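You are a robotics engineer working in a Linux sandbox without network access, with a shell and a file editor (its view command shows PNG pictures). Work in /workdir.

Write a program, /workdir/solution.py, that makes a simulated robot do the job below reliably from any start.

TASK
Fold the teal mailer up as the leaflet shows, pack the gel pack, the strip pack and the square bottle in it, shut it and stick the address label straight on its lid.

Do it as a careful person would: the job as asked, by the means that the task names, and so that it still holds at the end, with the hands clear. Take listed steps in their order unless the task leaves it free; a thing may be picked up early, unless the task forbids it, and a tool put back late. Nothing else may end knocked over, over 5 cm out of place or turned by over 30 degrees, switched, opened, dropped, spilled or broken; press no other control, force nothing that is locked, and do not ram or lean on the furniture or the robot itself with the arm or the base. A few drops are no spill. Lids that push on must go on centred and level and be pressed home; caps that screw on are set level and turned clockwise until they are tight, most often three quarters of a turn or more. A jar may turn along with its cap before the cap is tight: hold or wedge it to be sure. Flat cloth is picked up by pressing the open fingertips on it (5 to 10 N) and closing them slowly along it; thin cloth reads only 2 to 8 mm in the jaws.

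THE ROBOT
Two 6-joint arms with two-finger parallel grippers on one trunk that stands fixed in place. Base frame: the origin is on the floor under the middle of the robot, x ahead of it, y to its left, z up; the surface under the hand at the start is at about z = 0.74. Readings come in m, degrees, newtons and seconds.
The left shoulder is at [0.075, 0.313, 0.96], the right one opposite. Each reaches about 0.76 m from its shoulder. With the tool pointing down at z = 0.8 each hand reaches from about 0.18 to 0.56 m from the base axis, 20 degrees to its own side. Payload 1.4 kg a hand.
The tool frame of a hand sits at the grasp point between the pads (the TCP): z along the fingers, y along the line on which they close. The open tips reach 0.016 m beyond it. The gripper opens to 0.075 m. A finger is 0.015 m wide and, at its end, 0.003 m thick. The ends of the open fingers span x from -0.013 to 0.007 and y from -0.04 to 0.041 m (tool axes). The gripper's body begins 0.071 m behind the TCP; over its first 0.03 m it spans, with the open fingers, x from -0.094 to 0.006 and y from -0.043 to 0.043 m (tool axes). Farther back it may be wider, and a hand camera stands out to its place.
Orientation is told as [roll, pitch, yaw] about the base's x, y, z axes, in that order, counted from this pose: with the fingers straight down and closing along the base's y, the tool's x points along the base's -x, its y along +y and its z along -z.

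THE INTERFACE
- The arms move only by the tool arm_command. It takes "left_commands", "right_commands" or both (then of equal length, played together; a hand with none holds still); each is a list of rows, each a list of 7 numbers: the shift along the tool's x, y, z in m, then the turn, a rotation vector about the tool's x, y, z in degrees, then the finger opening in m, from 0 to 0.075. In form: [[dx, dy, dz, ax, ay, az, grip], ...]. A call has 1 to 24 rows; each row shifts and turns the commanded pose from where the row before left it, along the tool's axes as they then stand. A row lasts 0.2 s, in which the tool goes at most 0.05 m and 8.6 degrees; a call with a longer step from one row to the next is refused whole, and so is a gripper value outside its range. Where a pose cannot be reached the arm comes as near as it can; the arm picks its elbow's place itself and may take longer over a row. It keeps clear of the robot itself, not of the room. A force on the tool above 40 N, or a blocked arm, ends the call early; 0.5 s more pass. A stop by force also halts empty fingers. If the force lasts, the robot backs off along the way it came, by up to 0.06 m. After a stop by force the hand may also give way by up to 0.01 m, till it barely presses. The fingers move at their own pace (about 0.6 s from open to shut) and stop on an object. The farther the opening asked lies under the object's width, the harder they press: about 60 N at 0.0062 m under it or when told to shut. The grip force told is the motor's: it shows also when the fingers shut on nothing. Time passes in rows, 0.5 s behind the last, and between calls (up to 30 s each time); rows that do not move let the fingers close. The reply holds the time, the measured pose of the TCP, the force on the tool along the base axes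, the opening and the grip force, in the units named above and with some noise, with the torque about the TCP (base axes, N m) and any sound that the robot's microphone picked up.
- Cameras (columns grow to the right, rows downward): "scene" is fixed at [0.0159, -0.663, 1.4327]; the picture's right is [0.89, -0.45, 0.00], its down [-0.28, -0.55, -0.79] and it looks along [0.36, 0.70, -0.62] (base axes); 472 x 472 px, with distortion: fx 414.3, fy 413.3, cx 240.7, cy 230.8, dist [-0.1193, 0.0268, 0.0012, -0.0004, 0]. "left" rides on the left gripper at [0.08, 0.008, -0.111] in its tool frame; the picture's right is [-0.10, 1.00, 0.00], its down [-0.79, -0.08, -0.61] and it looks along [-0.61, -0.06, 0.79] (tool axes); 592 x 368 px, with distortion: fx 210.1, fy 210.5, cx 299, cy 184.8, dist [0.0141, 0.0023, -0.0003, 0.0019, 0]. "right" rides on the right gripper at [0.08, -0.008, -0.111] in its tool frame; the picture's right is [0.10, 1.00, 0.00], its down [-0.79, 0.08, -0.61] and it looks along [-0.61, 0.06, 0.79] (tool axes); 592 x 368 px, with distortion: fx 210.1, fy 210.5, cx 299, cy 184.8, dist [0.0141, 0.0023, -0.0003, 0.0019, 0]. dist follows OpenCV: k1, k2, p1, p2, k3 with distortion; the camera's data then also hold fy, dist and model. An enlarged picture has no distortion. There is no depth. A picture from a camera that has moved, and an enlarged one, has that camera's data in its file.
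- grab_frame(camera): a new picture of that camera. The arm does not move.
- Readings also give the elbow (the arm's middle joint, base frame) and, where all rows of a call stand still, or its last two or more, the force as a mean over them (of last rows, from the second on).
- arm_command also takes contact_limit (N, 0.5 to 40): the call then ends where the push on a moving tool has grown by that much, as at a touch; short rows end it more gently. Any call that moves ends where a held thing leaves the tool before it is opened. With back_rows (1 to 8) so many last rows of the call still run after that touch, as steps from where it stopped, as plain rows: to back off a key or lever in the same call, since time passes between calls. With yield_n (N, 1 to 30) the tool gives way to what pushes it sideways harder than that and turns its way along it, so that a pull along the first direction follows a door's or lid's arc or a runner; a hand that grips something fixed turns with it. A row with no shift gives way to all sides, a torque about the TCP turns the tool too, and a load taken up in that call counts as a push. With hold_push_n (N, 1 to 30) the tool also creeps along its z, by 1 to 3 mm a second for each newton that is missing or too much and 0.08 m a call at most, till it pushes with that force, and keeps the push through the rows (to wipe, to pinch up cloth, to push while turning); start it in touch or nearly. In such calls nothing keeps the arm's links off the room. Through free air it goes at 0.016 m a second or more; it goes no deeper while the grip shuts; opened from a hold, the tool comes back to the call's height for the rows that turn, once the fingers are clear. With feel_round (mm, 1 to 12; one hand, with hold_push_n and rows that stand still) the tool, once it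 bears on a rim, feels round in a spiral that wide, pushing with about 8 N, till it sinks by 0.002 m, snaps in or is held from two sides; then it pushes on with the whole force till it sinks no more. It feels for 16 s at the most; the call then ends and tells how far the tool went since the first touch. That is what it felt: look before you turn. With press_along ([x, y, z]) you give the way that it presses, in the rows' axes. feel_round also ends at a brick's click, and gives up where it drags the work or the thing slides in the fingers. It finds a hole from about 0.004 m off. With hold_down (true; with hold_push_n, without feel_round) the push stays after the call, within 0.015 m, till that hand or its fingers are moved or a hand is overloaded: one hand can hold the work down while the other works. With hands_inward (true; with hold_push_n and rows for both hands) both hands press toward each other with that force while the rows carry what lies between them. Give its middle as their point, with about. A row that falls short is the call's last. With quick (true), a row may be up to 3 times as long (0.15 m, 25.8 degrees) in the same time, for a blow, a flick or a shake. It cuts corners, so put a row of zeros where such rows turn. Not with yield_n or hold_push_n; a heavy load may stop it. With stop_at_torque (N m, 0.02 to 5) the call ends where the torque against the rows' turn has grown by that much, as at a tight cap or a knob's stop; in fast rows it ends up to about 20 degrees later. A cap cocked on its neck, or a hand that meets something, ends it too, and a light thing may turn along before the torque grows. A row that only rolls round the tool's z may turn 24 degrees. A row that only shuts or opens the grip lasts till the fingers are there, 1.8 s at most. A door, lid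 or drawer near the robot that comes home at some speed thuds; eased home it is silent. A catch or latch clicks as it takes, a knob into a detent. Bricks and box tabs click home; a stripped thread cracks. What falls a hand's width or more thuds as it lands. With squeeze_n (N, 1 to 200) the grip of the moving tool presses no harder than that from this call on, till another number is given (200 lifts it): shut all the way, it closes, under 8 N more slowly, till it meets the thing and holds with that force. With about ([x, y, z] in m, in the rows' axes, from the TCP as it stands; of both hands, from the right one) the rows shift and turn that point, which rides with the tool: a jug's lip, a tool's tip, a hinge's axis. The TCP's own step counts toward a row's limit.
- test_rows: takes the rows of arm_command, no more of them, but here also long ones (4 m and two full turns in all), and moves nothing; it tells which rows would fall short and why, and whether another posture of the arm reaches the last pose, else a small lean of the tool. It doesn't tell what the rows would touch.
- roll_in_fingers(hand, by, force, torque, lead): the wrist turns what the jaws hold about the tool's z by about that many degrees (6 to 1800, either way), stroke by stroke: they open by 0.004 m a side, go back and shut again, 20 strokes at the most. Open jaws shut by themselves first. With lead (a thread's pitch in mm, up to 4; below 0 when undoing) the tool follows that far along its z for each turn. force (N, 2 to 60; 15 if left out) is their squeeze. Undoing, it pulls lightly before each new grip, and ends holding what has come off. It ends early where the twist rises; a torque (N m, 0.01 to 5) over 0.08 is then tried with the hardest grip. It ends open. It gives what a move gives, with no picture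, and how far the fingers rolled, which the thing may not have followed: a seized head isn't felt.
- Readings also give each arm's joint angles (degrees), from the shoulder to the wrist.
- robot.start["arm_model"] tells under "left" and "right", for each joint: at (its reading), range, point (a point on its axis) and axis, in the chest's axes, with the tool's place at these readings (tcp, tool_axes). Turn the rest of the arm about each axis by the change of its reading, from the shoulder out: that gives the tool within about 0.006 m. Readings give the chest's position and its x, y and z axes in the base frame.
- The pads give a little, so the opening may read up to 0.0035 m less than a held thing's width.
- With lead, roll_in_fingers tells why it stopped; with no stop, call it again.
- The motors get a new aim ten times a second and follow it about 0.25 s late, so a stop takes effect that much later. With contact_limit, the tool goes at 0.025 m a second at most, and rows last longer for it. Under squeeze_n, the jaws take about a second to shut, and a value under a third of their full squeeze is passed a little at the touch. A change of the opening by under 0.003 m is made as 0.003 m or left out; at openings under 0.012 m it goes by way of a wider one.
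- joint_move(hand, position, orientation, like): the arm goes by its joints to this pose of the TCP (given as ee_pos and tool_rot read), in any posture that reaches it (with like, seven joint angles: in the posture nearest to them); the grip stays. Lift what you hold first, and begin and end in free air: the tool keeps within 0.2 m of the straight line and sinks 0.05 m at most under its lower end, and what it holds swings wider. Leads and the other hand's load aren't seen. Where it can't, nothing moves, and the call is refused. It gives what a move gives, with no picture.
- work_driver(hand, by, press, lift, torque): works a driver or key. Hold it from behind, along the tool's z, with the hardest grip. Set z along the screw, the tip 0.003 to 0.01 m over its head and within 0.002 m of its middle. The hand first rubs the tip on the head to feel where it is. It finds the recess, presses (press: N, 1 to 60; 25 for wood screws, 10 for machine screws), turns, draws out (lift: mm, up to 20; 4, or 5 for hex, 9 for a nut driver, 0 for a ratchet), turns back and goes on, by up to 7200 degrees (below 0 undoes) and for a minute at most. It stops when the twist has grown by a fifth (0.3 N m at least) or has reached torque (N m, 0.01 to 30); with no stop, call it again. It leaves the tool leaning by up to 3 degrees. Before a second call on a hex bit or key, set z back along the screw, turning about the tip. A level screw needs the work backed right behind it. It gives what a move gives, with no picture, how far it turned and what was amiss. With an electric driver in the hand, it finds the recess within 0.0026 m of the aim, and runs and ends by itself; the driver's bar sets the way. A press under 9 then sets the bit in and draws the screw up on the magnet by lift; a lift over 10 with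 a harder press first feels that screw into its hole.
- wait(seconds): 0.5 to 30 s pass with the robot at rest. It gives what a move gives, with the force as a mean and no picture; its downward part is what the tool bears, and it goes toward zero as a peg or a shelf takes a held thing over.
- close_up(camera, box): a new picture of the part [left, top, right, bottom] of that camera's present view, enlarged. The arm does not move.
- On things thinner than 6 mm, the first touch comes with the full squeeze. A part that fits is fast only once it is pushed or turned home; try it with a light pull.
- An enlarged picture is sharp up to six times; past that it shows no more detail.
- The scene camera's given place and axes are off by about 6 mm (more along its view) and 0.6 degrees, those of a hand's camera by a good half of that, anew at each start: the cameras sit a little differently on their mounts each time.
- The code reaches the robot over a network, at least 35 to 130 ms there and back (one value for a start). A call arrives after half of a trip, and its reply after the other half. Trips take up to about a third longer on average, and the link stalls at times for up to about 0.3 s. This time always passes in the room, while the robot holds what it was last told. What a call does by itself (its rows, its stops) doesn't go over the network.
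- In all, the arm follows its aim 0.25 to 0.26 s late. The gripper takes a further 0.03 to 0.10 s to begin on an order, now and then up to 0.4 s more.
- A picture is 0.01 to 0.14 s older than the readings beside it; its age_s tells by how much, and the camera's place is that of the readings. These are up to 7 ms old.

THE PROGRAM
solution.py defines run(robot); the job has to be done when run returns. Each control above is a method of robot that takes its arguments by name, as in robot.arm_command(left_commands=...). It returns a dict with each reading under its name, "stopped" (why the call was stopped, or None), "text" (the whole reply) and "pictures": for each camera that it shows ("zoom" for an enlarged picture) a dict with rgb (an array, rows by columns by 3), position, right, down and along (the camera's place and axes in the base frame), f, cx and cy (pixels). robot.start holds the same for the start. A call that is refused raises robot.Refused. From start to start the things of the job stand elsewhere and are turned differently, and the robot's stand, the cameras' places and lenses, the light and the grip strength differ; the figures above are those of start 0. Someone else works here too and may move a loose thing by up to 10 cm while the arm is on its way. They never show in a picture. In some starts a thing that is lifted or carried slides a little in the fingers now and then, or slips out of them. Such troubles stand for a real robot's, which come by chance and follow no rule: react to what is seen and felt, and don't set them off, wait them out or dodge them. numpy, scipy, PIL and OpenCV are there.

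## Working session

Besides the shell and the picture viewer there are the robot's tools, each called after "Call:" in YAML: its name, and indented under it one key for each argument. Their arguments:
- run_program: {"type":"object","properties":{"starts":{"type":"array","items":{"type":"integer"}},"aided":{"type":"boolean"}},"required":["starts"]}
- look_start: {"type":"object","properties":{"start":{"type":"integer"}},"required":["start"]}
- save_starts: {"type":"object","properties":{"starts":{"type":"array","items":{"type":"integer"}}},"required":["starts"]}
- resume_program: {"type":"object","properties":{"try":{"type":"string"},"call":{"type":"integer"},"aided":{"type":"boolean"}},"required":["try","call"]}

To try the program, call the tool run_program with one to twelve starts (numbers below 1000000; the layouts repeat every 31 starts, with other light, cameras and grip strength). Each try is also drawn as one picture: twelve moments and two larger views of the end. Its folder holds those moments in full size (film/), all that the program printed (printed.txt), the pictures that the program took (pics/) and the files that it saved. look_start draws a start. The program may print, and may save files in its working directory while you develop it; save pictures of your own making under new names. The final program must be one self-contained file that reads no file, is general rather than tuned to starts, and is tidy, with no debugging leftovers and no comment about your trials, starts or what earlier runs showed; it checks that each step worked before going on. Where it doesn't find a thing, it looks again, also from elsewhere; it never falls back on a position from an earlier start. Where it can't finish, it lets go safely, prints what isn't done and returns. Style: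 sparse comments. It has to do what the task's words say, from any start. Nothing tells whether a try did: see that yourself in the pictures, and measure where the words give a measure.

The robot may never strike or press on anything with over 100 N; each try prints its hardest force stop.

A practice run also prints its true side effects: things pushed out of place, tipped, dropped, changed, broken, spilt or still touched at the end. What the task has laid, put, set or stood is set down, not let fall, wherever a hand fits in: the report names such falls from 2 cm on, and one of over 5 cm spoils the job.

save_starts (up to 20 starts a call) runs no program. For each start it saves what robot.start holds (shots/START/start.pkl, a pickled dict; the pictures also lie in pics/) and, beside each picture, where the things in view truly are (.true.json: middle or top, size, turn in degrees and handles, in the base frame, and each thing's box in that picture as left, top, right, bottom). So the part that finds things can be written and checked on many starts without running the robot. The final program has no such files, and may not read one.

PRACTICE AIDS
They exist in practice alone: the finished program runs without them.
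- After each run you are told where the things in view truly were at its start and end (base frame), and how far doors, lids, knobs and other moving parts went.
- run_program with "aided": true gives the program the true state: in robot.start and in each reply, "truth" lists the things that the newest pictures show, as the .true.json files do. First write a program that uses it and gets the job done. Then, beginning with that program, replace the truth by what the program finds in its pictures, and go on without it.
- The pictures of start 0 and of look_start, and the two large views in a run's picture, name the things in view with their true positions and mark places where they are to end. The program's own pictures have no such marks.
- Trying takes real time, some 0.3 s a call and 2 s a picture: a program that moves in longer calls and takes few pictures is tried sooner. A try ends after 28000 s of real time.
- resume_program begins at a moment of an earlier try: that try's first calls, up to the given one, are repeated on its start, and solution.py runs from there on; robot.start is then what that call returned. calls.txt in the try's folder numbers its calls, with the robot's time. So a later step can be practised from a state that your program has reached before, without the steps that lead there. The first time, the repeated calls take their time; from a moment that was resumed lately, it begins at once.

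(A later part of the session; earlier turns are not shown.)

```bash
cd /workdir; cat src/c_model.py src/c_room.py src/e_job.py
```

```text
# ---------------------------------------------------------------- the mailer
# Its frame: origin under the middle of the floor, x to the right, y toward the lid.

HALF = 1.5


def mirrored(half):
    return half + [(-x, y) for x, y in half[::-1]]


def die_cut():
    """name -> (parent, point on the crease, outward direction, outline) in the flat blank."""
    ear = [(95, 56.8), (139.5, 56.8), (143.3, 61), (143.3, 93), (119, 107.3), (95, 109)]
    wing = [(87, 114.3), (92, 114.7), (100, 117.3), (110, 124.5), (120, 135), (128.5, 146.5), (135, 157),
            (135, 191.7), (87, 208.8)]
    flap = [(81.8, 216), (81.8, 246), (80, 254.5), (75.4, 260.7), (69.2, 265), (61, 267)]
    panels = {'floor': (None, (0, 0), (0, 0), mirrored([(98.3, -54), (98.3, 54)])),
              'front': ('floor', (0, -54), (0, -1), mirrored([(95, -111.3), (95, -54)])),
              'back': ('floor', (0, 54), (0, 1), mirrored([(95, 54), (95, 112)])),
              'lid': ('back', (0, 112), (0, 1), mirrored([(87, 112), (87, 216)])),
              'flap': ('lid', (0, 216), (0, 1), mirrored(flap))}
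    for s in (1, -1):
        parts = {'front ear': ('front', 95, [(x, -y) for x, y in ear[::-1]]),
                 'back ear': ('back', 95, ear),
                 'wing': ('lid', 87, wing),
                 'outer': ('floor', 98.3, [(98.3, -55), (156.3, -55), (156.3, 55), (98.3, 55)]),
                 'top': (('outer', s), 156.3, [(156.3, -51), (163, -50.7), (163, 50.7), (156.3, 51)]),
                 'inner': (('top', s), 163, [(163, -50.7), (218.1, -48.4), (218.1, 48.4), (163, 50.7)])}
        for name, (parent, at, outline) in parts.items():
            panels[name, s] = parent, (s * at, 0), (s, 0), [(s * x, y) for x, y in outline[::s]]
    return {name: (parent, vec(*at, HALF), vec(*out, 0), np.array([(*p, HALF) for p in outline]))
            for name, (parent, at, out, outline) in panels.items()}


PANELS = die_cut()
NAMES = list(PANELS)
CREASES = NAMES[1:]


def frames(angles):
    """Where the folds take each panel, in the mailer's frame."""
    out = {'floor': np.eye(4)}
    for name in CREASES:
        parent, at, outward, _ = PANELS[name]
        out[name] = out[parent] @ about(at, vec(outward[1], -outward[0], 0) * angles.get(name, 0))
    return out


def cut_edges(step=4.0):
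    """Points along the cut edges: panel index, place and outward direction."""
    found = []
    for k, (name, (_, _, _, outline)) in enumerate(PANELS.items()):
        for a, b in zip(outline, np.roll(outline, -1, 0)):
            n, d = int(np.linalg.norm(b - a) / step), unit(b - a)
            out = vec(d[1], -d[0], 0)
            for t in (np.arange(n) + 0.5) / max(n, 1):
                p = a + t * (b - a)
                joined = any(cv2.pointPolygonTest(o[3][:, :2].astype('f4'), tuple((p + out / 2)[:2]), False) >= 0
                             for o in PANELS.values())
                notch, tab = name == 'front' and abs(p[0]) < 12, abs(p[0]) > 218 and 16 < abs(p[1]) < 40
                if not (joined or notch or tab):
                    found.append((k, p, out))
    for s in (1, -1):
        for t in (1, -1):
            for y in (21, 26, 31, 36):
                found += [(0, vec(s * 88.8, t * y, HALF), s * X), (0, vec(s * 93.6, t * y, HALF), -s * X)]
            found += [(0, vec(s * 91.2, t * 16.8, HALF), t * Y), (0, vec(s * 91.2, t * 39.6, HALF), -t * Y)]
    for a in (30, 60, 90, 120, 150):
        found.append((1, vec(10.4 * cos(a), 10.4 * sin(a) - 111.3, HALF), -vec(cos(a), sin(a), 0)))
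    return [np.array(column) for column in zip(*found)]


EDGE_PANEL, EDGE_AT, EDGE_OUT = cut_edges()


def panel_points(outline, step=6.0):
    rim = [a + t * (b - a) for a, b in zip(outline, np.roll(outline, -1, 0))
           for t in np.arange(0, 1, step / np.linalg.norm(b - a))]
    low, high = outline.min(0), outline.max(0)
    inside = [(x, y, HALF) for x in np.arange(low[0] + 4, high[0], 9) for y in np.arange(low[1] + 4, high[1], 9)
              if cv2.pointPolygonTest(outline[:, :2].astype('f4'), (x, y), False) > 0]
    return np.array(rim + inside)


POINTS = {name: panel_points(panel[3]) for name, panel in PANELS.items()}


# ---------------------------------------------------------------- room for the hands

NOTHING = np.zeros((0, 3))


def block(xs, ys, zs):
    return np.array([(x, y, z) for x in xs for y in ys for z in zs], float)


def solid(T, size, step=10.0):
    """Points that fill a cuboid."""
    return apply(T, block(*(np.linspace(-s / 2, s / 2, int(s / step) + 2) for s in size)))


CASING = [block((-94, 6), (-48, 48), (-117, -80)), block((-76, -12), (-32, 32), (-215, -117)),
          block((66, 100), (-22, 22), (-150, -115)), block((-20, 70), (-8, 8), (-140, -120))]
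FINGER_CUTS = [block((x, 6), (0, t), (z,)) for z, x, t in ((0, -6, 3), (-22, -24, 8), (-45, -48, 18), (-62, -92, 27),
                                                           (-80, -94, 28))]
FINGER = [np.vstack(pair) for pair in zip(FINGER_CUTS, FINGER_CUTS[1:])]
CASING_FACES, FINGER_FACES = ([np.unique(ConvexHull(part).equations.round(6), axis=0) for part in parts]
                              for parts in (CASING, FINGER))
CASING_POINTS = np.unique(np.vstack([(p[:, None] + p).reshape(-1, 3) / 2 for p in CASING]), axis=0)
BULK, BULK_RADII = np.array([(87, -8, -136), (-44, -6, -195), (-37, -2, -59)]), vec(31, 52, 88)


def fingers(width):
    return [(part + Y * width / 2) * (1, s, 1) for s in (1, -1) for part in FINGER]


def hand_points(T, width):
    return apply(T, np.vstack([CASING_POINTS] + fingers(width)))


def outside(faces, p):
    return min((p @ H[:, :3].T + H[:, 3]).max(1).min() for H in faces) if len(p) else 50.0


def hand_gaps(T, width, points):
    """How far the nearest of the points lies from the gripper's casing and from its fingers."""
    p = apply(inv(T), points)
    p = p[(abs(p - (0, 0, -105)) < (130, 90, 140)).all(1)]
    near = p[(p[:, 2] > -100) & (p[:, 0] < 30)]
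    return (outside(CASING_FACES, p[p[:, 2] < -50]),
            outside(FINGER_FACES, np.c_[near[:, 0], abs(near[:, 1]) - width / 2, near[:, 2]]))


def link_points(side, T):
    """Points along the middle of the wrist's motor, the wrist and the forearm."""
    q = inverse(side, T)[0]
    out, wrist = vec(cos(q[0]), sin(q[0]), 0), apply(T, WRIST - TIP)
    pitch = q[1] + q[2] + q[3] - 180
    knuckle = wrist + DROP * (out * sin(pitch) + Z * cos(pitch))
    elbow = vec(60, 300 * side, 960) + out * (20 + UPPER * sin(q[1])) + Z * UPPER * cos(q[1])
    motor = wrist + 65 * (out * cos(pitch) - Z * sin(pitch))
    return np.vstack([np.linspace(motor, wrist, 3), (wrist + knuckle) / 2, np.linspace(knuckle, elbow, 8)])


class Posture:
    """An arm as an obstacle."""

    def __init__(self, side, T, width):
        self.T, self.width, self.points, self.links = T, width, hand_points(T, width), link_points(side, T)

    def gap(self, other):
        gaps = [np.linalg.norm(self.links[:, None] - other.links, axis=2).min() - 100]
        for a, b in ((self, other), (other, self)):
            gaps += [*hand_gaps(a.T, a.width, b.points), np.linalg.norm(a.points[:, None] - b.links, axis=2).min() - 52]
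        return min(gaps)

    def link_gap(self, points):
        return np.linalg.norm(self.links[:7, None] - points[::3], axis=2).min(initial=90) - 40

    def table_gap(self):
        z = self.points[:, 2] - TABLE
        upper = apply(inv(self.T), self.points)[:, 2] < -30
        return min(z[upper].min(), self.links[:, 2].min() - TABLE - 45)

    def trunk_gap(self):
        x, y, z = apply(self.T, BULK).T
        gaps = [np.linalg.norm(np.maximum(v, 0), axis=0) + np.minimum(v.max(0), 0)
                for v in (np.array([x - 150, z - 845]), np.array([x - 100, abs(abs(y) - 300) - 40, z - 962]))]
        return (np.minimum(*gaps) - BULK_RADII).min()


def search(misses, usual, spread, tries=24):
    """The values within the spread that miss least, with a slight liking for the usual ones."""
    usual, spread = np.array(usual, float), np.array(spread, float)

    def residuals(u):
        return np.r_[misses(usual + u * spread), 0.25 * u]

    def cost(u):
        return np.square(residuals(u)).sum()

    best = np.zeros(len(usual))
    if cost(best) > 0.02:
        best = least_squares(residuals, best, jac=lambda u: slopes(residuals, u), bounds=(-1, 1), max_nfev=10,
                             ftol=0.02).x
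    if cost(best) > 1:
        guess = min(np.random.default_rng(0).uniform(-0.8, 0.8, (tries, len(usual))), key=cost)
        best = min(best, least_squares(residuals, guess, jac=lambda u: slopes(residuals, u), bounds=(-1, 1),
                                       max_nfev=10, ftol=0.02).x, key=cost)
    return usual + best * spread


def slopes(function, x, step=0.03):
    here = function(x)
    return np.array([function(x + d) - here for d in np.eye(len(x)) * step]).T / step


# ---------------------------------------------------------------- planning moves

def hand(p, yaw, lean=0.0, toward=None):
    """Fingertips at p, the sloping side of the fingers toward yaw, the tips leaning toward a bearing."""
    toward = yaw if toward is None else toward
    return pose(p, turn(vec(sin(toward), -cos(toward), 0) * lean) @ turn(Z * yaw) @ DOWN)


def sided(s, T):
    """A hand's pose in the mailer's frame, mirrored where s is -1."""
    return np.diag([s, 1, 1, 1]) @ T @ np.diag([1, s, 1, 1])


def backed(T, d):
    return T @ pose((0, 0, -d))


def in_reach(arm, T):
    """The pose, drawn toward the shoulder as far as the arm needs."""
    inward = unit((vec(60, 300 * arm.side, 0) - T[:3, 3]) * (1, 1, 0))
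    return next((E for d in range(0, 200, 8) if arm.room(E := shifted(T, inward * d)) > 6), T)


def joint_line(arm, A, B):
    a, b = inverse(arm.side, A)[0], inverse(arm.side, B)[0]
    n = int(max(np.linalg.norm(A[:3, 3] - B[:3, 3]) / 28, abs(a - b).max() / 12)) + 1
    swept = [forward(arm.side, a + t * (b - a)) for t in np.arange(1, n) / n]
    straight = [pose(p, T) for p, T in zip(np.linspace(A[:3, 3], B[:3, 3], n + 1)[1:], swept)]
    return (straight if all(arm.room(T) > 1 for T in straight) else swept) + [B]


class Mover:
    # The room wanted: to joint limits, the table, the trunk, things from casing and fingers, and the other arm.
    ROOM = vec(6, 12, 20, 12, 5, 20)
    edge = 0.0

    def __init__(self, robot):
        self.robot = robot
        self.body = Body(robot)
        self.left, self.right = self.body.left, self.body.right
        self.sight = Sight(robot, self.body)
        self.finder = Finder(self.sight)
        self.places, self.things, self.cards = {}, {}, {}

    def other(self, arm):
        return self.left if arm is self.right else self.right

    def go(self, arm, *path, **options):
        return self.body.move({arm: list(path)}, **options)

    def rest_pose(self, arm):
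        return hand((300, 290 * arm.side, 940), -45 * arm.side, 25)

    def way(self, v, s=1):
        return self.sight.place[:3, :3] @ (vec(*v) * (s, 1, 1))

    def card(self, changes):
        """Points on each panel after these changes to the folds and the place."""
        folds = {**self.sight.folds, **changes}
        place = folds.pop('place', self.sight.place)
        key = tuple(folds.values())
        if key not in self.cards:
            if len(self.cards) > 300:
                self.cards.clear()
            self.cards[key] = {name: apply(T, POINTS[name]) for name, T in frames(folds).items()}
        return {name: apply(place, points) for name, points in self.cards[key].items()}

    def obstacles(self, changes):
        return {name: p[p[:, 2] > TABLE + 8] for name, p in {**self.card(changes), **self.things}.items()}

    def crowding(self, changes):
        """How far the mailer would fall short of room to the things, the trunk and the table's edge."""
        card = np.vstack(list(self.card(changes).values()))[::3]
        gaps = [cKDTree(points).query(card, distance_upper_bound=60)[0].min() for points in self.things.values()]
        gaps += [card[:, 0].min() - 150, apply(changes['place'], block((-70, 70), (-54, 54), (0,)))[:, 0].min() - self.edge + 15]
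        return np.maximum(0, 1 - np.array(gaps) / 25)

    def postures(self, arm, aim=None):
        """Where the arm is and, if it pushes, where it is commanded to be."""
        aim = aim or Aim(arm.goal, arm.grip, arm.push)
        poses = [aim.T] + ([bent(arm.side, aim.T, aim.push)] if np.linalg.norm(aim.push) > 3 else [])
        return [Posture(arm.side, T, aim.grip) for T in poses]

    def room(self, scenes):
        """The room of each hand in each scene (arm -> aim); an arm that is left out stays where it is."""
        present, found = {arm: self.postures(arm) for arm in (self.left, self.right)}, []
        for scene in scenes:
            placed = {**present, **{arm: self.postures(arm, aim) for arm, aim in scene.items()}}
            apart = min(a.gap(b) for a in placed[self.left] for b in placed[self.right])
            parts = self.obstacles({k: v for aim in scene.values() for k, v in aim.folds.items()})
            for arm, aim in scene.items():
                me = placed[arm][0]
                firm, soft = (np.vstack([NOTHING] + [p for name, p in parts.items() if (name in aim.touch) == touched])
                              for touched in (False, True))
                casing, finger = hand_gaps(aim.T, aim.grip, firm)
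                found.append((min(arm.room(p.T) for p in placed[arm]), me.table_gap(),
                              min(p.trunk_gap() for p in placed[arm]),
                              min(casing, hand_gaps(aim.T, aim.grip, soft)[0], me.link_gap(firm), me.link_gap(soft)),
                              finger, apart))
        return np.array(found)

    def wants(self, scenes):
        """How far the scenes fall short of the room wanted."""
        flips = 0
        for arm in (self.left, self.right):
            joints = [inverse(arm.side, scene[arm].T)[0][5] for scene in scenes if arm in scene]
            flips += (abs(np.diff(joints)) > 170).sum()
        moved = [self.crowding(aim.folds) for scene in scenes for aim in scene.values() if 'place' in aim.folds]
        return np.r_[np.ravel(moved), np.maximum(0, 1 - self.room(scenes) / self.ROOM).ravel(), 10.0 * flips]

    def plan(self, make, usual, spread, choices=((),)):
        """Values near the usual ones, after one of the choices, for which the scenes from make have room."""
        def cost(choice, values):
            return np.square(self.wants(make(*choice, *values))).sum()

        found = []
        for choice in sorted(choices, key=lambda choice: cost(choice, usual)):
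            values = search(lambda values: self.wants(make(*choice, *values)), usual, spread)
            found.append((cost(choice, values), (*choice, *values)))
            if found[-1][0] < 0.3:
                break
        best = min(found)[1]
        least = self.room(make(*best)).min(0)
        log('plan', make.__name__, np.round(best), least.round(), min(found)[0], why(self, make(*best)))
        if (least < (0, -2, -5, -4, -4, -8)).any():
            raise NoRoom('the hands have no room')
        return best

    def plan_scenes(self, make, *ranges):
        return make(*self.plan(make, *ranges))

    def route(self, arm, T, grip):
        """A clear way from where the hand is to T."""
        A, best = arm.goal, (np.inf, None)
        for rise, out in [(0, 0)] + [(r, o) for o in (0, 70, 150) for r in (30, 70, 120, 180, 240)]:
            tops = [pose((*E[:2, 3], max(E[2, 3], min(A[2, 3], T[2, 3]) + rise)), E) for E in (A, T)]
            tops = [shifted(E, (-out / 3, out * arm.side, 0)) for E in tops] if rise else []
            stops = [A, *tops, T]
            aims = [Aim(E, grip) for P, Q in zip(stops, stops[1:]) for E in joint_line(arm, P, Q)]
            cost = (rise + out) / 500 + 3 * np.square(self.wants([{arm: aim} for aim in aims])[:-7]).sum()
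            if cost < best[0]:
                best = cost, aims
            if best[0] < 0.3 + rise / 500:
                break
        if best[0] > 2:
            log('route', arm.name, best[0], self.room([{arm: aim} for aim in best[1]]).min(0).round())
        return best[1]

    def travel(self, arm, aim, *then, **options):
        if arm.strayed:
            self.body.jump(arm, arm.at)
        return self.go(arm, *self.route(arm, aim.T, aim.grip), *then, **options)

    def park(self, arm):
        self.travel(arm, Aim(self.rest_pose(arm), arm.grip), speed=200)

    def overview(self, arms):
        """Pictures of the table from above, ending in the rest pose."""
        shots = []
        for x, z, lean in ((300, 1010, 0), (470, 1000, 18), (None, None, None)):
            self.body.move({arm: [Aim(hand((x, 300 * arm.side, z), 0, lean) if x else self.rest_pose(arm), 0)]
                            for arm in arms}, speed=200, rest=1)
            shots += [self.sight.shoot(arm.name) for arm in arms]
        return shots

    def note_thing(self, name, place):
        self.places[name] = place
        if name == LABEL:
            self.things[name] = solid(place @ pose((0, 25, -FEEDER_TOP / 2)), (120, 143, FEEDER_TOP), 15)
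        else:
            self.things[name] = solid(place @ pose(Z * SIZES[name][2] / 2), SIZES[name])

    def find(self, name, shots, near=None, reach=140):
        """Looks for a thing in the pictures, on its side of the table or near a place."""
        x, y, _ = np.moveaxis(GRID, 2, 0)
        allowed = (x > self.edge) & (x < 820) & (abs(y) < 600) & ((y < -100) if name == LABEL else (y > -50))
        if near is not None:
            allowed = np.hypot(x - near[0, 3], y - near[1, 3]) < reach
        score, place = self.finder.search(name, shots, allowed, self.places)
        if score > 0.45:
            self.note_thing(name, self.finder.refine(name, shots, place))
        log('find', name, score, off(name, self.places.get(name)))
        return score > 0.45

    def survey(self):
        arms = self.left, self.right
        shots = self.overview(arms) + [self.sight.shoot('scene')]
        log('blank', self.sight.find_blank(shots[-3:]))
        for shot in shots[::-1][:3]:
            log('fit', self.sight.fit([shot], (24, 18, 12, 8, 5, 3, 3)))
        for arm in arms:
            self.calibrate(arm)
        for shot in shots:
            self.finder.sort_pixels(shot)
        keep_shots(self, 'survey', shots)
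        self.edge, self.things['border'] = self.finder.free_table(shots)
        far = self.things['border'][(self.things['border'][:, 0] > self.edge + 300) & (abs(self.things['border'][:, 1]) < 450)]
        self.things['leaflet'] = np.vstack([far + (0.3 * z, 0, z) for z in range(15, 200, 25)])
        log('edge', self.edge, far[:, 0].min(), err(self))
        for name in SIZES:
            if not self.find(name, [shot for shot in shots if shot.camera == ('right' if name == LABEL else 'left')]):
                raise Failure(f'the {name} is not to be seen')

    def calibrate(self, arm):
        centre, s, tips = apply(self.sight.place, (0, 40, 0)), arm.side, False
        ahead = bearing(centre - (60, 300 * s, 0))
        for back, height, yaw, lean, toward in ((60, 110, 0, 25, 0), (30, 70, -60, 25, -40), (10, 60, 0, 15, 0),
                                                (50, 70, 70, 25, 50)):
            p = centre + (-back * cos(ahead), -back * sin(ahead), height)
            self.go(arm, Aim(in_reach(arm, hand(p, ahead + s * yaw, lean, ahead + s * toward)), 0 if tips else 75), rest=1)
            tips = tips or self.sight.see_fingertips(arm)
            log('calib', tips, self.sight.fit([self.sight.shoot(arm.name)], (14, 10, 6, 4, 3)))
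        self.go(arm, Aim(self.rest_pose(arm), 0))
```

```bash
cd /workdir; cat src/d_sight.py
```

```text
# ---------------------------------------------------------------- seeing

CELL = 4.0
GRID = np.dstack(np.meshgrid(np.arange(-150, 1100, CELL), np.arange(-750, 750, CELL), TABLE, indexing='ij'))


def stencil(outlines, yaw):
    size = int(np.linalg.norm(np.vstack(outlines)[:, :2], axis=1).max() / CELL) + 2
    out = np.zeros((2 * size + 1, 2 * size + 1), 'f4')
    for outline in outlines:
        corners = (outline @ turn(Z * yaw).T)[:, 1::-1] / CELL + size
        cv2.fillConvexPoly(out, cv2.convexHull(np.round(corners).astype('i4')), 1)
    return out


def mean_under(layer, mask):
    return cv2.filter2D(layer.astype('f4'), -1, mask / mask.sum(), borderType=cv2.BORDER_CONSTANT)


def best_place(scores, step):
    """The best score and its place, where scores(yaw) rates each cell of the grid."""
    score, (j, i), yaw = max((*cv2.minMaxLoc(scores(yaw))[1::2], yaw) for yaw in range(0, 360, step))
    return score, flat(*GRID[i, j, :2], yaw)


def given_pose(picture):
    u, _, v = np.linalg.svd(np.array([picture['right'], picture['down'], picture['along']]).T)
    return pose(np.array(picture['position']) * 1000, u @ v)


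def sample(image, uv):
    uv = np.clip(uv, -50, 5000).astype('f4')
    grid = uv if uv.ndim == 3 else uv[None]
    out = cv2.remap(image, grid[..., 0], grid[..., 1], cv2.INTER_LINEAR, borderMode=cv2.BORDER_REPLICATE)
    return out if uv.ndim == 3 else out[0]


class Shot:
    def __init__(self, camera, picture, body):
        self.camera, self.picture = camera, picture
        self.rgb = np.asarray(picture['rgb'], 'f4')
        r, g, b = cv2.split(self.rgb)
        self.teal = g - r - np.maximum(0, b - g)
        self.light = (r + g + b) / 3
        self.card = (cv2.blur(self.teal, (3, 3)) > 0.2 * cv2.blur(g, (3, 3)) + 3).astype('f4')
        self.vote = self.card - ((r > 1.1 * b) & (self.light > 80))
        self.given = given_pose(picture)
        self.hands = {arm.name: (arm.read, arm.width) for arm in (body.left, body.right)}
        self.T = self.given

    def project(self, points, T=None):
        c = self.picture
        d = apply(inv(self.T if T is None else T), points)
        z = np.maximum(d[..., 2], 1)
        x, y = d[..., 0] / z, d[..., 1] / z
        k1, k2, p1, p2, _ = c.get('dist', [0] * 5)
        r2 = np.minimum(x * x + y * y, 3.5)
        g = 1 + k1 * r2 + k2 * r2 * r2
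        return np.stack([c['f'] * (x * g + 2 * p1 * x * y + p2 * (r2 + 2 * np.minimum(x * x, 4))) + c['cx'],
                         c.get('fy', c['f']) * (y * g + p1 * (r2 + 2 * np.minimum(y * y, 4)) + 2 * p2 * x * y)
                         + c['cy']], -1)

    def rays(self, uv):
        c = self.picture
        K = np.array([[c['f'], 0, c['cx']], [0, c.get('fy', c['f']), c['cy']], [0, 0, 1]])
        xy = cv2.undistortPoints(np.asarray(uv, float).reshape(-1, 1, 2), K, np.array(c.get('dist', [0.0] * 5)))[:, 0]
        return np.c_[xy, np.ones(len(xy))] @ self.T[:3, :3].T

    def on_level(self, uv, z):
        d = self.rays(uv)
        return self.T[:3, 3] + d * ((z - self.T[2, 3]) / d[:, 2:])

    def overlap(self, place, folds):
        """How well the mailer, placed and folded like this, would cover the teal in the picture and not the table."""
        mask = np.zeros(self.teal.shape, 'u1')
        for name, T in frames(folds).items():
            corners = apply(place @ T, PANELS[name][3])
            if apply(inv(self.T), corners)[:, 2].min() > 20:
                cv2.fillConvexPoly(mask, np.round(self.project(corners)).astype('i4'), 1)
        return (self.vote * mask).sum() / max(self.card.sum(), 0.05 * mask.size)

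    def within(self, uv, border=4):
        h, w = self.teal.shape
        return (uv[..., 0] > border) & (uv[..., 0] < w - border) & (uv[..., 1] > border) & (uv[..., 1] < h - border)


def through_card(eye, points, placed, own):
    """Which points are hidden from the eye by another panel."""
    hidden = np.zeros(len(points), bool)
    for k, name in enumerate(NAMES):
        back = inv(placed[k])
        e, p = apply(back, eye), apply(back, points)
        t = (HALF - e[2]) / (p[:, 2] - e[2] + 1e-9)
        hit = e[:2] + t[:, None] * (p - e)[:, :2]
        corners = PANELS[name][3][:, :2]
        along = unit(np.roll(corners, -1, 0) - corners)
        normal = np.c_[along[:, 1], -along[:, 0]]
        inside = (hit @ normal.T - (corners * normal).sum(1)).max(1) < 2
        hidden |= inside & (t > 0) & (t < 1) & (own != k)
    return hidden


class Sight:
    """Keeps one estimate of the joint offsets, the camera mounts, the mailer's place and its folds."""
    BIAS = {'left': slice(0, 6), 'right': slice(6, 12)}
    MOUNT = {'left': slice(12, 18), 'right': slice(18, 24), 'scene': slice(24, 30)}
    PLACE, FOLDS, SIZE = slice(30, 36), slice(36, 52), 52
    PLAY = vec(0.17, 0.1, 0.15, 0.2, 0.12, 0.25)

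    def __init__(self, robot, body):
        self.robot, self.body = robot, body
        self.x = np.zeros(self.SIZE)
        spread = [1, 1, 1, 2, 2, 2.5] * 2 + [3, 3, 3, 0.4, 0.4, 0.4] * 2 + [7, 7, 12, 0.7, 0.7, 0.7] + [0.01] * 22
        self.P = np.diag(np.square(spread))
        self.mount = {name: inv(getattr(body, name).read) @ given_pose(robot.start['pictures'][name]) for name in SIDE}

    def place_of(self, x):
        px, py, yaw, lift, *tilt = x[self.PLACE]
        return flat(px, py, yaw, TABLE + lift) @ pose(R=turn((*tilt, 0)))

    @property
    def place(self):
        return self.place_of(self.x)

    @property
    def folds(self):
        return dict(zip(CREASES, self.x[self.FOLDS]))

    def reset(self, i, value, spread):
        self.P[i, :] = self.P[:, i] = 0
        self.x[i], self.P[i, i] = value, spread ** 2

    def expect(self, name, angle, spread):
        self.reset(self.FOLDS.start + CREASES.index(name), angle, spread)

    def expect_place(self, T, spread):
        for k, (value, scale) in enumerate(((T[0, 3], 1), (T[1, 3], 1), (bearing(T[:, 0]), 0.5))):
            self.reset(self.PLACE.start + k, value, spread * scale)

    def camera_of(self, shot, x, play=0):
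        m = x[self.MOUNT[shot.camera]]
        fix = pose(m[:3], turn(m[3:]))
        if shot.camera == 'scene':
            return shot.given @ fix
        hand = getattr(self.body, shot.camera).to_true(shot.hands[shot.camera][0], x[self.BIAS[shot.camera]] + play)
        return hand @ self.mount[shot.camera] @ fix

    def shoot(self, camera, box=None):
        if box is None:
            picture = self.robot.grab_frame(camera=camera)['pictures'][camera]
        else:
            picture = self.robot.close_up(camera=camera, box=[int(v) for v in box])['pictures']['zoom']
        shot = Shot(camera, picture, self.body)
        shot.T = self.camera_of(shot, self.x)
        return shot

    def zoom(self, camera, points, margin=8):
        """An enlarged picture around these points."""
        whole = Shot(camera, self.robot.start['pictures'][camera], self.body)
        uv = whole.project(points, self.camera_of(whole, self.x))
        size = np.array(whole.teal.shape[::-1])
        low, high = np.clip(uv.min(0) - margin, 0, size), np.clip(uv.max(0) + margin, 0, size)
        span = size * max(((high - low) / size).max(), 0.17)
        if span[0] > 0.85 * size[0]:
            return self.shoot(camera)
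        corner = np.clip((low + high - span) / 2, 0, size - span)
        return self.shoot(camera, [*corner, *(corner + span)])

    def hand_mask(self, shot, grow=5):
        mask = np.zeros(shot.teal.shape, 'u1')
        for name, (read, width) in shot.hands.items():
            T = getattr(self.body, name).to_true(read)
            for k, part in enumerate(CASING + fingers(width)):
                points = apply(T, part)
                if (name != shot.camera or k not in (1, 2, 3)) and apply(inv(shot.T), points)[:, 2].min() > 5:
                    cv2.fillConvexPoly(mask, cv2.convexHull(np.clip(shot.project(points), -3e3, 3e3).astype('i4')), 1)
        return cv2.dilate(mask, np.ones((grow, grow), 'u1')).astype('f4')

    def keep(self, x, P):
        self.x, self.P = x[:self.SIZE].copy(), P[:self.SIZE, :self.SIZE].copy()
        for name in SIDE:
            getattr(self.body, name).bias = self.x[self.BIAS[name]].copy()

    def see_fingertips(self, arm):
        """Finds how the camera sits on its mount from the tips of the open fingers."""
        tips = np.array([(4.5, s * (arm.width / 2 + 1), 0) for s in (1, -1)])
        shot = self.zoom(arm.name, apply(arm.at, tips), 30)
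        level = np.percentile(shot.rgb[..., 1], 70)
        dark = cv2.morphologyEx((cv2.blur(shot.rgb[..., 1], (3, 3)) < 0.6 * level).astype('u1'), cv2.MORPH_OPEN,
                                np.ones((5, 5), 'u1'))
        _, blobs = cv2.connectedComponents(dark)
        seen = []
        for tip in tips:
            end, root = shot.project(apply(arm.at, [tip, tip + (-4, np.sign(tip[1]) * 3, -28)]))
            u, v = np.clip(root, 0, np.array(dark.shape[::-1]) - 1).astype(int)
            pixels = np.argwhere(blobs == blobs[v, u])[:, ::-1]
            reach = pixels @ unit(end - root)
            seen.append(pixels[reach > reach.max() - 3].mean(0) + 2 * unit(end - root))
            if not dark[v, u] or np.linalg.norm(seen[-1] - end) > 0.085 * shot.picture['f']:
                return False

        def miss(x):
            return (shot.project(apply(arm.to_true(arm.read, x[self.BIAS[arm.name]]), tips),
                                 self.camera_of(shot, x)) - seen).ravel() / 1.5

        J = np.array([(miss(self.x + d) - miss(self.x)) * 100 for d in np.eye(self.SIZE) / 100]).T
        S = np.linalg.inv(J @ self.P @ J.T + np.eye(4))
        if miss(self.x) @ S @ miss(self.x) > 25:
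            return False
        gain = self.P @ J.T @ S
        self.keep(self.x - gain @ miss(self.x), self.P - gain @ J @ self.P)
        return True

    def find_blank(self, shots):
        """Searches the whole table for the flat blank; returns the share of it that was seen."""
        votes = [sample(shot.vote, uv) * shot.within(uv) for shot in shots for uv in [shot.project(GRID)]]
        votes = sum(votes) / np.maximum(sum(map(abs, votes)), 1)
        outlines = [panel[3] for panel in PANELS.values()]
        score, place = best_place(lambda yaw: mean_under(votes, stencil(outlines, yaw)), 3)
        self.expect_place(place, 20)
        return score

    def panels_of(self, x):
        place = self.place_of(x)
        return np.array([place @ T for T in frames(dict(zip(CREASES, x[self.FOLDS]))).values()])

    def match_edges(self, shot, placed, reach):
        """Pairs visible points of the cut edges with edges in the picture."""
        eye = shot.T[:3, 3]
        T = placed[EDGE_PANEL]
        world = np.einsum('nij,nj->ni', T[:, :3, :3], EDGE_AT) + T[:, :3, 3]
        face = np.sign(((eye - world) * T[:, :3, 2]).sum(1))[:, None] * HALF
        local, world = EDGE_AT + face * Z, world + face * T[:, :3, 2]
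        out = np.einsum('nij,nj->ni', T[:, :3, :3], EDGE_OUT)
        uv = shot.project(world)
        along = shot.project(world + np.cross(T[:, :3, 2], out)) - uv
        n = unit(np.c_[along[:, 1], -along[:, 0]])
        n *= np.sign(((shot.project(world + out) - uv) * n).sum(1))[:, None]
        ok = shot.within(uv) & ~through_card(eye, world, placed, EDGE_PANEL) & (sample(shot.masked, uv) < 0.5)
        steps = np.arange(-reach, reach + 0.1, 0.5)
        line, d = uv[:, None] + n[:, None] * steps[:, None], n[:, None]
        drop = sample(shot.teal, line - d) - sample(shot.teal, line + d)
        fair = (sample(shot.card, line - 2.5 * d) > 0.5) & (sample(shot.card, line + 2.5 * d) < 0.5) \
            & (sample(shot.masked, line + 2 * d) < 0.5) & shot.within(line)
        k = (drop * fair * (1 - 0.4 * abs(steps) / reach)).argmax(1)
        peak = (drop * fair)[np.arange(len(k)), k]
        w = np.maximum(drop - peak[:, None] / 2, 0) * (abs(steps - steps[k][:, None]) < 2)
        found = uv + n * ((w * steps).sum(1) / (w.sum(1) + 1e-9))[:, None]
        shown = ok.sum()
        ok &= peak > 8
        return EDGE_PANEL[ok], local[ok], found[ok], n[ok], shown

    def fit(self, shots, reaches=(10, 7, 5, 3, 3)):
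        """Fits the estimate to the pictures; returns the share of the visible outline that agrees."""
        size = self.SIZE + 6 * len(shots)
        x = prior = np.r_[self.x, np.zeros(size - self.SIZE)]
        weight = np.diag(np.r_[np.zeros(self.SIZE), np.tile(self.PLAY, len(shots)) ** -2.0])
        weight[:self.SIZE, :self.SIZE] = np.linalg.inv(self.P)

        def cameras(x):
            return [self.camera_of(shot, x, play) for shot, play in zip(shots, x[self.SIZE:].reshape(-1, 6))]

        def misses(eyes, placed):
            out = []
            for shot, eye, (k, local, found, n, _) in zip(shots, eyes, pairs):
                world = np.einsum('nij,nj->ni', placed[k, :3, :3], local) + placed[k, :3, 3]
                out.append(((shot.project(world, eye) - found) * n).sum(1))
            return np.concatenate(out)

        for shot, eye in zip(shots, cameras(x)):
            shot.T = eye
            shot.masked = self.hand_mask(shot)
        for reach in reaches:
            eyes, placed = cameras(x), self.panels_of(x)
            for shot, eye in zip(shots, eyes):
                shot.T = eye
            pairs = [self.match_edges(shot, placed, reach) for shot in shots]
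            r = misses(eyes, placed)
            J = np.array([(misses(eyes, self.panels_of(x + d)) if self.PLACE.start <= i < self.SIZE else
                           misses(cameras(x + d), placed)) - r for i, d in enumerate(np.eye(size) / 100)]).T * 100
            step = np.zeros(size)
            for scale in (reach, reach / 2, reach / 4, reach / 5):
                w = 1 / (1 + ((r + J @ step) / scale) ** 2) / (0.6 * reach) ** 2
                H = weight + J.T @ (J * w[:, None])
                step = -np.linalg.solve(H, weight @ (x - prior) + J.T @ (w * r))
            x = x + step
        for shot, eye in zip(shots, cameras(x)):
            shot.T = eye
        share = (abs(r + J @ step) < 1.5).sum() / max(40, sum(pair[4] for pair in pairs))
        if share > 0.4:
            self.keep(x, np.linalg.inv(H))
        return share
```

```bash
cd /workdir; cat src/d_things.py src/h_pack.py; cat exp/e49.py
```

```text
# ---------------------------------------------------------------- seeing the other things

GEL, STRIPS, BOTTLE, LABEL = 'gel pack', 'strip pack', 'square bottle', 'address label'
SIZES = {GEL: vec(90, 48, 17), STRIPS: vec(85, 36, 17), BOTTLE: vec(85, 30, 30), LABEL: vec(92, 92, 0)}
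FEEDER_TOP = 75.0
# What fills a thing's outline, and a colour that covers at least this share of a part of it.
LOOKS = {GEL: ('thing', 'blue', block((-45, 45), (-24, 24), (0,)), 0.35),
         STRIPS: ('thing', 'yellow', block((-42, 42), (-18, 18), (0,)), 0.15),
         BOTTLE: ('thing', 'blue', block((26, 42), (-10, 10), (0,)), 0.5),
         LABEL: ('white', 'dark', block((-50, 50), (54, 90), (0,)), 0.8)}


def corners_of(name, margin=0):
    x, y, z = SIZES[name]
    return block((-x / 2 - margin, x / 2 + margin), (-y / 2 - margin, y / 2 + margin), (0, z))


def morph(mask, operation, size):
    return cv2.morphologyEx(mask.astype('u1'), operation, cv2.getStructuringElement(cv2.MORPH_ELLIPSE, (size, size))) > 0


def climb(score, count):
    """Offsets that raise the score as far as ever smaller steps can."""
    x = np.zeros(count)
    best = score(x)
    for step in (4, 2, 1, 0.4):
        for _ in range(12):
            value, tried = max(((score(x + d), x + d) for d in np.vstack([np.eye(count), -np.eye(count)]) * step),
                               key=lambda pair: pair[0])
            if value <= best:
                break
            best, x = value, tried
    return x


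class Finder:
    """Finds things by their colours, which are judged against the table's."""

    def __init__(self, sight):
        self.sight, self.tints = sight, {}

    def sort_pixels(self, shot):
        shot.T = self.sight.camera_of(shot, self.sight.x)
        shot.masked = self.sight.hand_mask(shot, 9)
        rgb = cv2.blur(shot.rgb, (3, 3)) + 6
        uv = np.mgrid[4:rgb.shape[1]:8, 4:rgb.shape[0]:8].reshape(2, -1).T
        (x, y, _), (r, g, b) = shot.on_level(uv, TABLE).T, rgb[uv[:, 1], uv[:, 0]].T
        bare = (shot.rays(uv)[:, 2] < 0) & (abs(x - 500) < 150) & (abs(y) < 550) & (r > 1.1 * b) & (b > 0.55 * r) & (g > 80)
        if bare.sum() > 150 or shot.camera not in self.tints and bare.any():
            self.tints[shot.camera] = np.median(np.c_[r, g, b][bare], 0)
        r, g, b = cv2.split(np.log(rgb / self.tints.get(shot.camera, (190, 175, 150))).astype('f4'))
        table = (abs(b - r) < 0.11) & (abs(b - g) < 0.11) & (g > -0.8)
        teal = (g - r > 0.45) & (b - g < 0.38)
        shot.kinds = {'table': morph(table, cv2.MORPH_OPEN, 5), 'thing': morph(~(table | teal), cv2.MORPH_OPEN, 5),
                      'blue': (b - g > 0.38) & (b - r > 0.55), 'yellow': g - b > 0.3, 'dark': (g < -0.7) & ~teal,
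                      'white': morph(morph((b - r > 0.11) & (g - r < 0.3) & (g > -0.3), cv2.MORPH_OPEN, 3),
                                     cv2.MORPH_CLOSE, 9)}

    def from_above(self, shots, height, *kinds):
        """For each kind of pixel, how much of it the pictures show at the cells of a level."""
        sums, total = np.zeros((len(kinds), *GRID.shape[:2]), 'f4'), 1e-12
        for shot in shots:
            uv, ray = shot.project(GRID + Z * height), shot.T[:3, 3] - GRID - Z * height
            weight = shot.within(uv) * (1 - sample(shot.masked, uv)) * ray[..., 2] ** 2 / (ray ** 2).sum(2) ** 2
            sums += [weight * sample(shot.kinds[kind].astype('f4'), uv) for kind in kinds]
            total = total + weight
        return sums / total

    def search(self, name, shots, allowed, known):
        """How well the thing shows at its best place among the allowed cells, and that place."""
        filling, colour, part, share = LOOKS[name]
        low = FEEDER_TOP if name == LABEL else 0
        filled, coloured = self.from_above(shots, low + 0.7 * SIZES[name][2], filling, colour)
        for other, place in known.items():
            if other != name:
                near = (abs(apply(inv(place), GRID)[..., :2]) < SIZES[other][:2] / 2 + 2).all(2)
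                filled[near] = coloured[near] = 0

        def scores(yaw):
            inner, outer = ([corners_of(name, margin)] for margin in (6, 14))
            rim = stencil(outer, yaw)
            hole = stencil(inner, yaw)
            rim -= np.pad(hole, (len(rim) - len(hole)) // 2)
            return (allowed * mean_under(filled, stencil([corners_of(name, -3)], yaw)) * (1 - mean_under(filled, rim))
                    * np.minimum(1, mean_under(coloured, stencil([part], yaw)) / share))

        score, place = best_place(scores, 10)
        return score, shifted(place, Z * low)

    def refine(self, name, shots, place, free=(0, 1, 5), points=None):
        """Moves the thing's outline onto its pixels, by these of its shifts and turns."""
        points = corners_of(name) if points is None else points
        values = [(2 * shot.kinds[LOOKS[name][0]] - 1) * (1 - shot.masked) for shot in shots]

        def moved(offsets):
            x = np.zeros(6)
            x[list(free)] = offsets
            return place @ pose(x[:3], turn(x[3:]))

        def score(offsets):
            total = 0
            for shot, value in zip(shots, values):
                mask = np.zeros(value.shape, 'u1')
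                uv = np.clip(shot.project(apply(moved(offsets), points)), -2000, 2000)
                cv2.fillConvexPoly(mask, cv2.convexHull((uv * 16).astype('i4')), 1, shift=4)
                total += cv2.mean(value, mask)[0] * cv2.countNonZero(mask)
            return total

        return moved(climb(score, len(free)))

    def free_table(self, shots):
        """The x of the table's near edge, and points along the other borders of its free part."""
        bare = morph(np.any([self.from_above([shot], 0, 'table')[0] > 0.9 for shot in shots], 0), cv2.MORPH_OPEN, 5)
        starts = GRID[(bare & (GRID[..., 0] > 160)).argmax(0), 0, 0]
        edge = np.median(starts[abs(abs(GRID[0, :, 1]) - 400) < 130])
        card = apply(self.sight.place, np.vstack(list(POINTS.values())))
        covered = np.zeros(bare.shape, bool)
        covered[tuple(((card - GRID[0, 0])[:, :2] / CELL).astype(int).T)] = True
        _, parts = cv2.connectedComponents(morph(bare | covered, cv2.MORPH_CLOSE, 21).astype('u1'))
        free = parts == np.bincount(parts[covered]).argmax()
        return edge, GRID[morph(free, cv2.MORPH_DILATE, 3) & ~free & (GRID[..., 0] > edge + 30)][::3]




# ---------------------------------------------------------------- the things to pack

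# Where each lies in the mailer, and how the hand leans as it sets it down.
SLOTS = {BOTTLE: (flat(44, 3, 90, 3), 30), GEL: (flat(-24, 1, 0, 3), 0), STRIPS: (flat(-24, 1, 0, 20), 0)}
CLEAR_FROM = 335


def grasp(name, place, flip, lean):
    """The fingertips across a thing that lies at this place."""
    height = SIZES[name][2]
    tip = max(6, height / 2 - 4)
    return place @ hand((cos(flip) * (0.65 * height - tip) * np.tan(np.radians(lean)), 0, tip), flip, lean)


class Packer(Closer):
    def pick_aims(self, name, place, *stance):
        T, wide = grasp(name, place, *stance), min(75, SIZES[name][1] + 30)
        return [Aim(in_reach(self.left, backed(T, 75)), wide), Aim(T, wide, touch=(name,)),
                Aim(shifted(T, Z * 38), SIZES[name][1], touch=(name,))]

    def holds(self, name):
        return -5 < self.left.width - SIZES[name][1] < 3

    def spot(self, name):
        """Looks again from where the left hand is; tells whether the thing still lies where it was."""
        arm, old = self.left, self.places[name]
        shot = self.sight.shoot(arm.name)
        self.finder.sort_pixels(shot)
        keep_shots(self, 'spot', [shot])
        if not self.find(name, [shot], old):
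            self.park(arm)
            shots = self.overview([arm])
            for shot in shots:
                self.finder.sort_pixels(shot)
            if not self.find(name, shots):
                raise Failure(f'the {name} is not to be seen')
            return False
        change = inv(old) @ self.places[name]
        if abs(bearing(change[:, 0])) > 90:
            self.note_thing(name, self.places[name] @ flat(0, 0, 180, 0))
        return np.linalg.norm(change[:2, 3]) < 20 and abs(wrap(bearing(change[:, 0]), 180)) < 15

    def pick(self, name, *stance):
        arm = self.left
        self.travel(arm, self.pick_aims(name, self.places[name], *stance)[0], rest=1)
        if not self.spot(name):
            return False
        above, there, lifted = self.pick_aims(name, self.places[name], *stance)
        self.go(arm, Aim(backed(there.T, 35), there.grip), there, speed=90, rest=1)
        self.go(arm, Aim(there.T, 0), rest=6, squeeze_n=10)
        log('picked', name, arm.width, state(self, arm))
        if self.holds(name):
            self.go(arm, Aim(lifted.T, 0), speed=80)
        if not self.holds(name):
            self.go(arm, Aim(arm.goal, there.grip), above, squeeze_n=200)
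            return False
        del self.things[name]
        return True

    def put_down(self, name, place, T, play):
        """Lowers the held thing till it rests, lets go and draws back."""
        arm = self.left
        self.go(arm, shifted(T, Z * 10), speed=70, rest=1)
        kept = self.holds(name)
        self.go(arm, Aim(T, 0, -Z * 1.5), speed=25, rest=1)
        self.go(arm, Aim(T, SIZES[name][1] + play), rest=3, squeeze_n=200)
        self.go(arm, backed(T, 30), backed(T, 85), speed=90)
        self.note_thing(name, place)
        return kept

    def in_the_way(self, name):
        place = self.places[name]
        return self.things[name][:, 1].min() < CLEAR_FROM or np.hypot(place[0, 3] - 60, place[1, 3] - 300) > 510

    def free_spots(self, name):
        """Places beside the work, the nearest first."""
        others = cKDTree(np.vstack([points for other, points in self.things.items() if other != name])[:, :2])
        spots, start = [], self.places[name]
        for x, y, yaw in block(np.arange(max(self.edge + 45, 290), 540, 15), np.arange(380, 520, 15), range(0, 360, 30)):
            spot = flat(x, y, yaw)
            corners = apply(spot, corners_of(name))
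            if corners[:, 1].min() > CLEAR_FROM + 15 and corners[:, 0].min() > self.edge + 15 and np.hypot(x - 60, y - 300) < 490:
                gap = others.query(solid(spot, SIZES[name], 25)[:, :2])[0].min()
                spots.append((np.linalg.norm((spot - start)[:2, 3]) / 5 + abs(wrap(yaw - bearing(start[:, 0]))) / 4
                              + 10 * max(0, 45 - gap) - y / 4, x, y, yaw))
        return [flat(*spot[1:]) for spot in sorted(spots)]

    def pull_near(self, name):
        """Hooks the shut fingertips behind a thing that lies too far out to be grasped, and draws it nearer."""
        arm = self.left

        def pulling(side, yaw, lean, beyond):
            place = self.places[name]
            out = unit((place[:3, 3] - (60, 300, 0)) * (1, 1, 0))
            across = place[:3, 1] * np.sign(place[:3, 1] @ out)
            T = hand(place[:3, 3] + across * (SIZES[name][1] / 2 + beyond) + Z * 7, bearing(out) + side * yaw, lean, bearing(out))
            drawn = shifted(T, -unit(across + out) * (beyond + 60))
            over = shifted(T, Z * (SIZES[name][2] + 8) - out * 10)
            return [{arm: aim} for aim in (Aim(in_reach(arm, backed(over, 50)), 0), Aim(over, 0), Aim(T, 0),
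                                           Aim(drawn, 0, touch=(name,)), Aim(shifted(drawn, Z * 55 + out * 5), 0, touch=(name,)))]

        stance = self.plan(pulling, (40, 42, 32), (50, 20, 22), SIGNS[1])
        self.travel(arm, pulling(*stance)[0][arm], rest=1)
        if self.spot(name):
            self.go(arm, *[scene[arm] for scene in pulling(*stance)[1:]], speed=70, rest=1)
            self.go(arm, in_reach(arm, backed(arm.goal, 50)), rest=1)
            self.note_thing(name, shifted(self.places[name], unit((vec(60, 300, TABLE) - self.places[name][:3, 3])) * 55))
            self.spot(name)

    def set_aside(self, name):
        arm = self.left
        for _ in range(7):
            if not self.in_the_way(name):
                return
            spots = self.free_spots(name)

            def moving(k, flip, lean):
                return [{arm: aim} for place in (self.places[name], spots[k]) for aim in self.pick_aims(name, place, flip, lean)]

            try:
                k, *stance = self.plan(moving, (10,), (40,), [(k, flip) for k in (0, 3, 10, 30) for flip in (0, 180)])
            except NoRoom:
                self.pull_near(name)
                continue
            if self.pick(name, *stance):
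                _, there, lifted = self.pick_aims(name, spots[k], *stance)
                self.go(arm, *joint_line(arm, arm.goal, lifted.T), speed=120)
                if not self.put_down(name, spots[k], there.T, 25):
                    self.spot(name)
        raise Failure(f'the {name} cannot be moved aside')

    def pack(self, name):
        arm, (slot, lean) = self.left, SLOTS[name]

        def ends(flip, turned, lean):
            place = self.sight.place @ slot @ flat(0, 0, flip + turned, 0)
            return place, grasp(name, place, flip, lean)

        def packing(flip, turned, lean):
            T, width = ends(flip, turned, lean)[1], SIZES[name][1]
            return [{arm: aim} for aim in self.pick_aims(name, self.places[name], flip, lean)
                    + [Aim(shifted(T, Z * 75), width), Aim(T, width, touch=[*SLOTS, *NAMES])]]

        for _ in range(4):
            flip, turned, lean = self.plan(packing, (lean,), (6,), [(flip, 0) for flip in (0, 180)])
            if self.pick(name, flip, lean):
                self.look(self.right, moved=6)
                place, T = ends(flip, turned, lean)
                over = shifted(T, Z * 75)
                side = shifted(over, self.way(-X) * 130 + self.way(-Y) * 20)
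                self.go(arm, *joint_line(arm, arm.goal, shifted(arm.goal, Z * 35)), speed=120)
                self.go(arm, *joint_line(arm, arm.goal, side), over, speed=120, rest=1)
                snap(self, 'over', ('left', 'right'), arm=arm)
                self.go(arm, backed(T, 30), speed=70)
                kept = self.put_down(name, place, T, 8)
                snap(self, 'packed', ('left',), arm=arm)
                log('packed', name, off(name, place))
                if kept:
                    return
                self.spot(name)
        raise Failure(f'the {name} cannot be packed')
def experiment(job):
    job.survey()
    save(job, 'cal')
    for name in sorted(SLOTS, key=lambda n: np.hypot(job.places[n][0, 3] - 60, job.places[n][1, 3] - 400)): job.set_aside(name)
    job.park(job.left)
    save(job, 'clear')
    job.fold_front()
    save(job, 'front')
    job.fold_back()
    save(job, 'back')
    job.fold_side(1)
    job.take_side(1)
    save(job, 'right')
    job.fold_side(-1)
    job.let_go(job.right); job.park(job.right); job.park(job.left)
    job.look(job.left, job.right, moved=8)
    save(job, 'tray')
```

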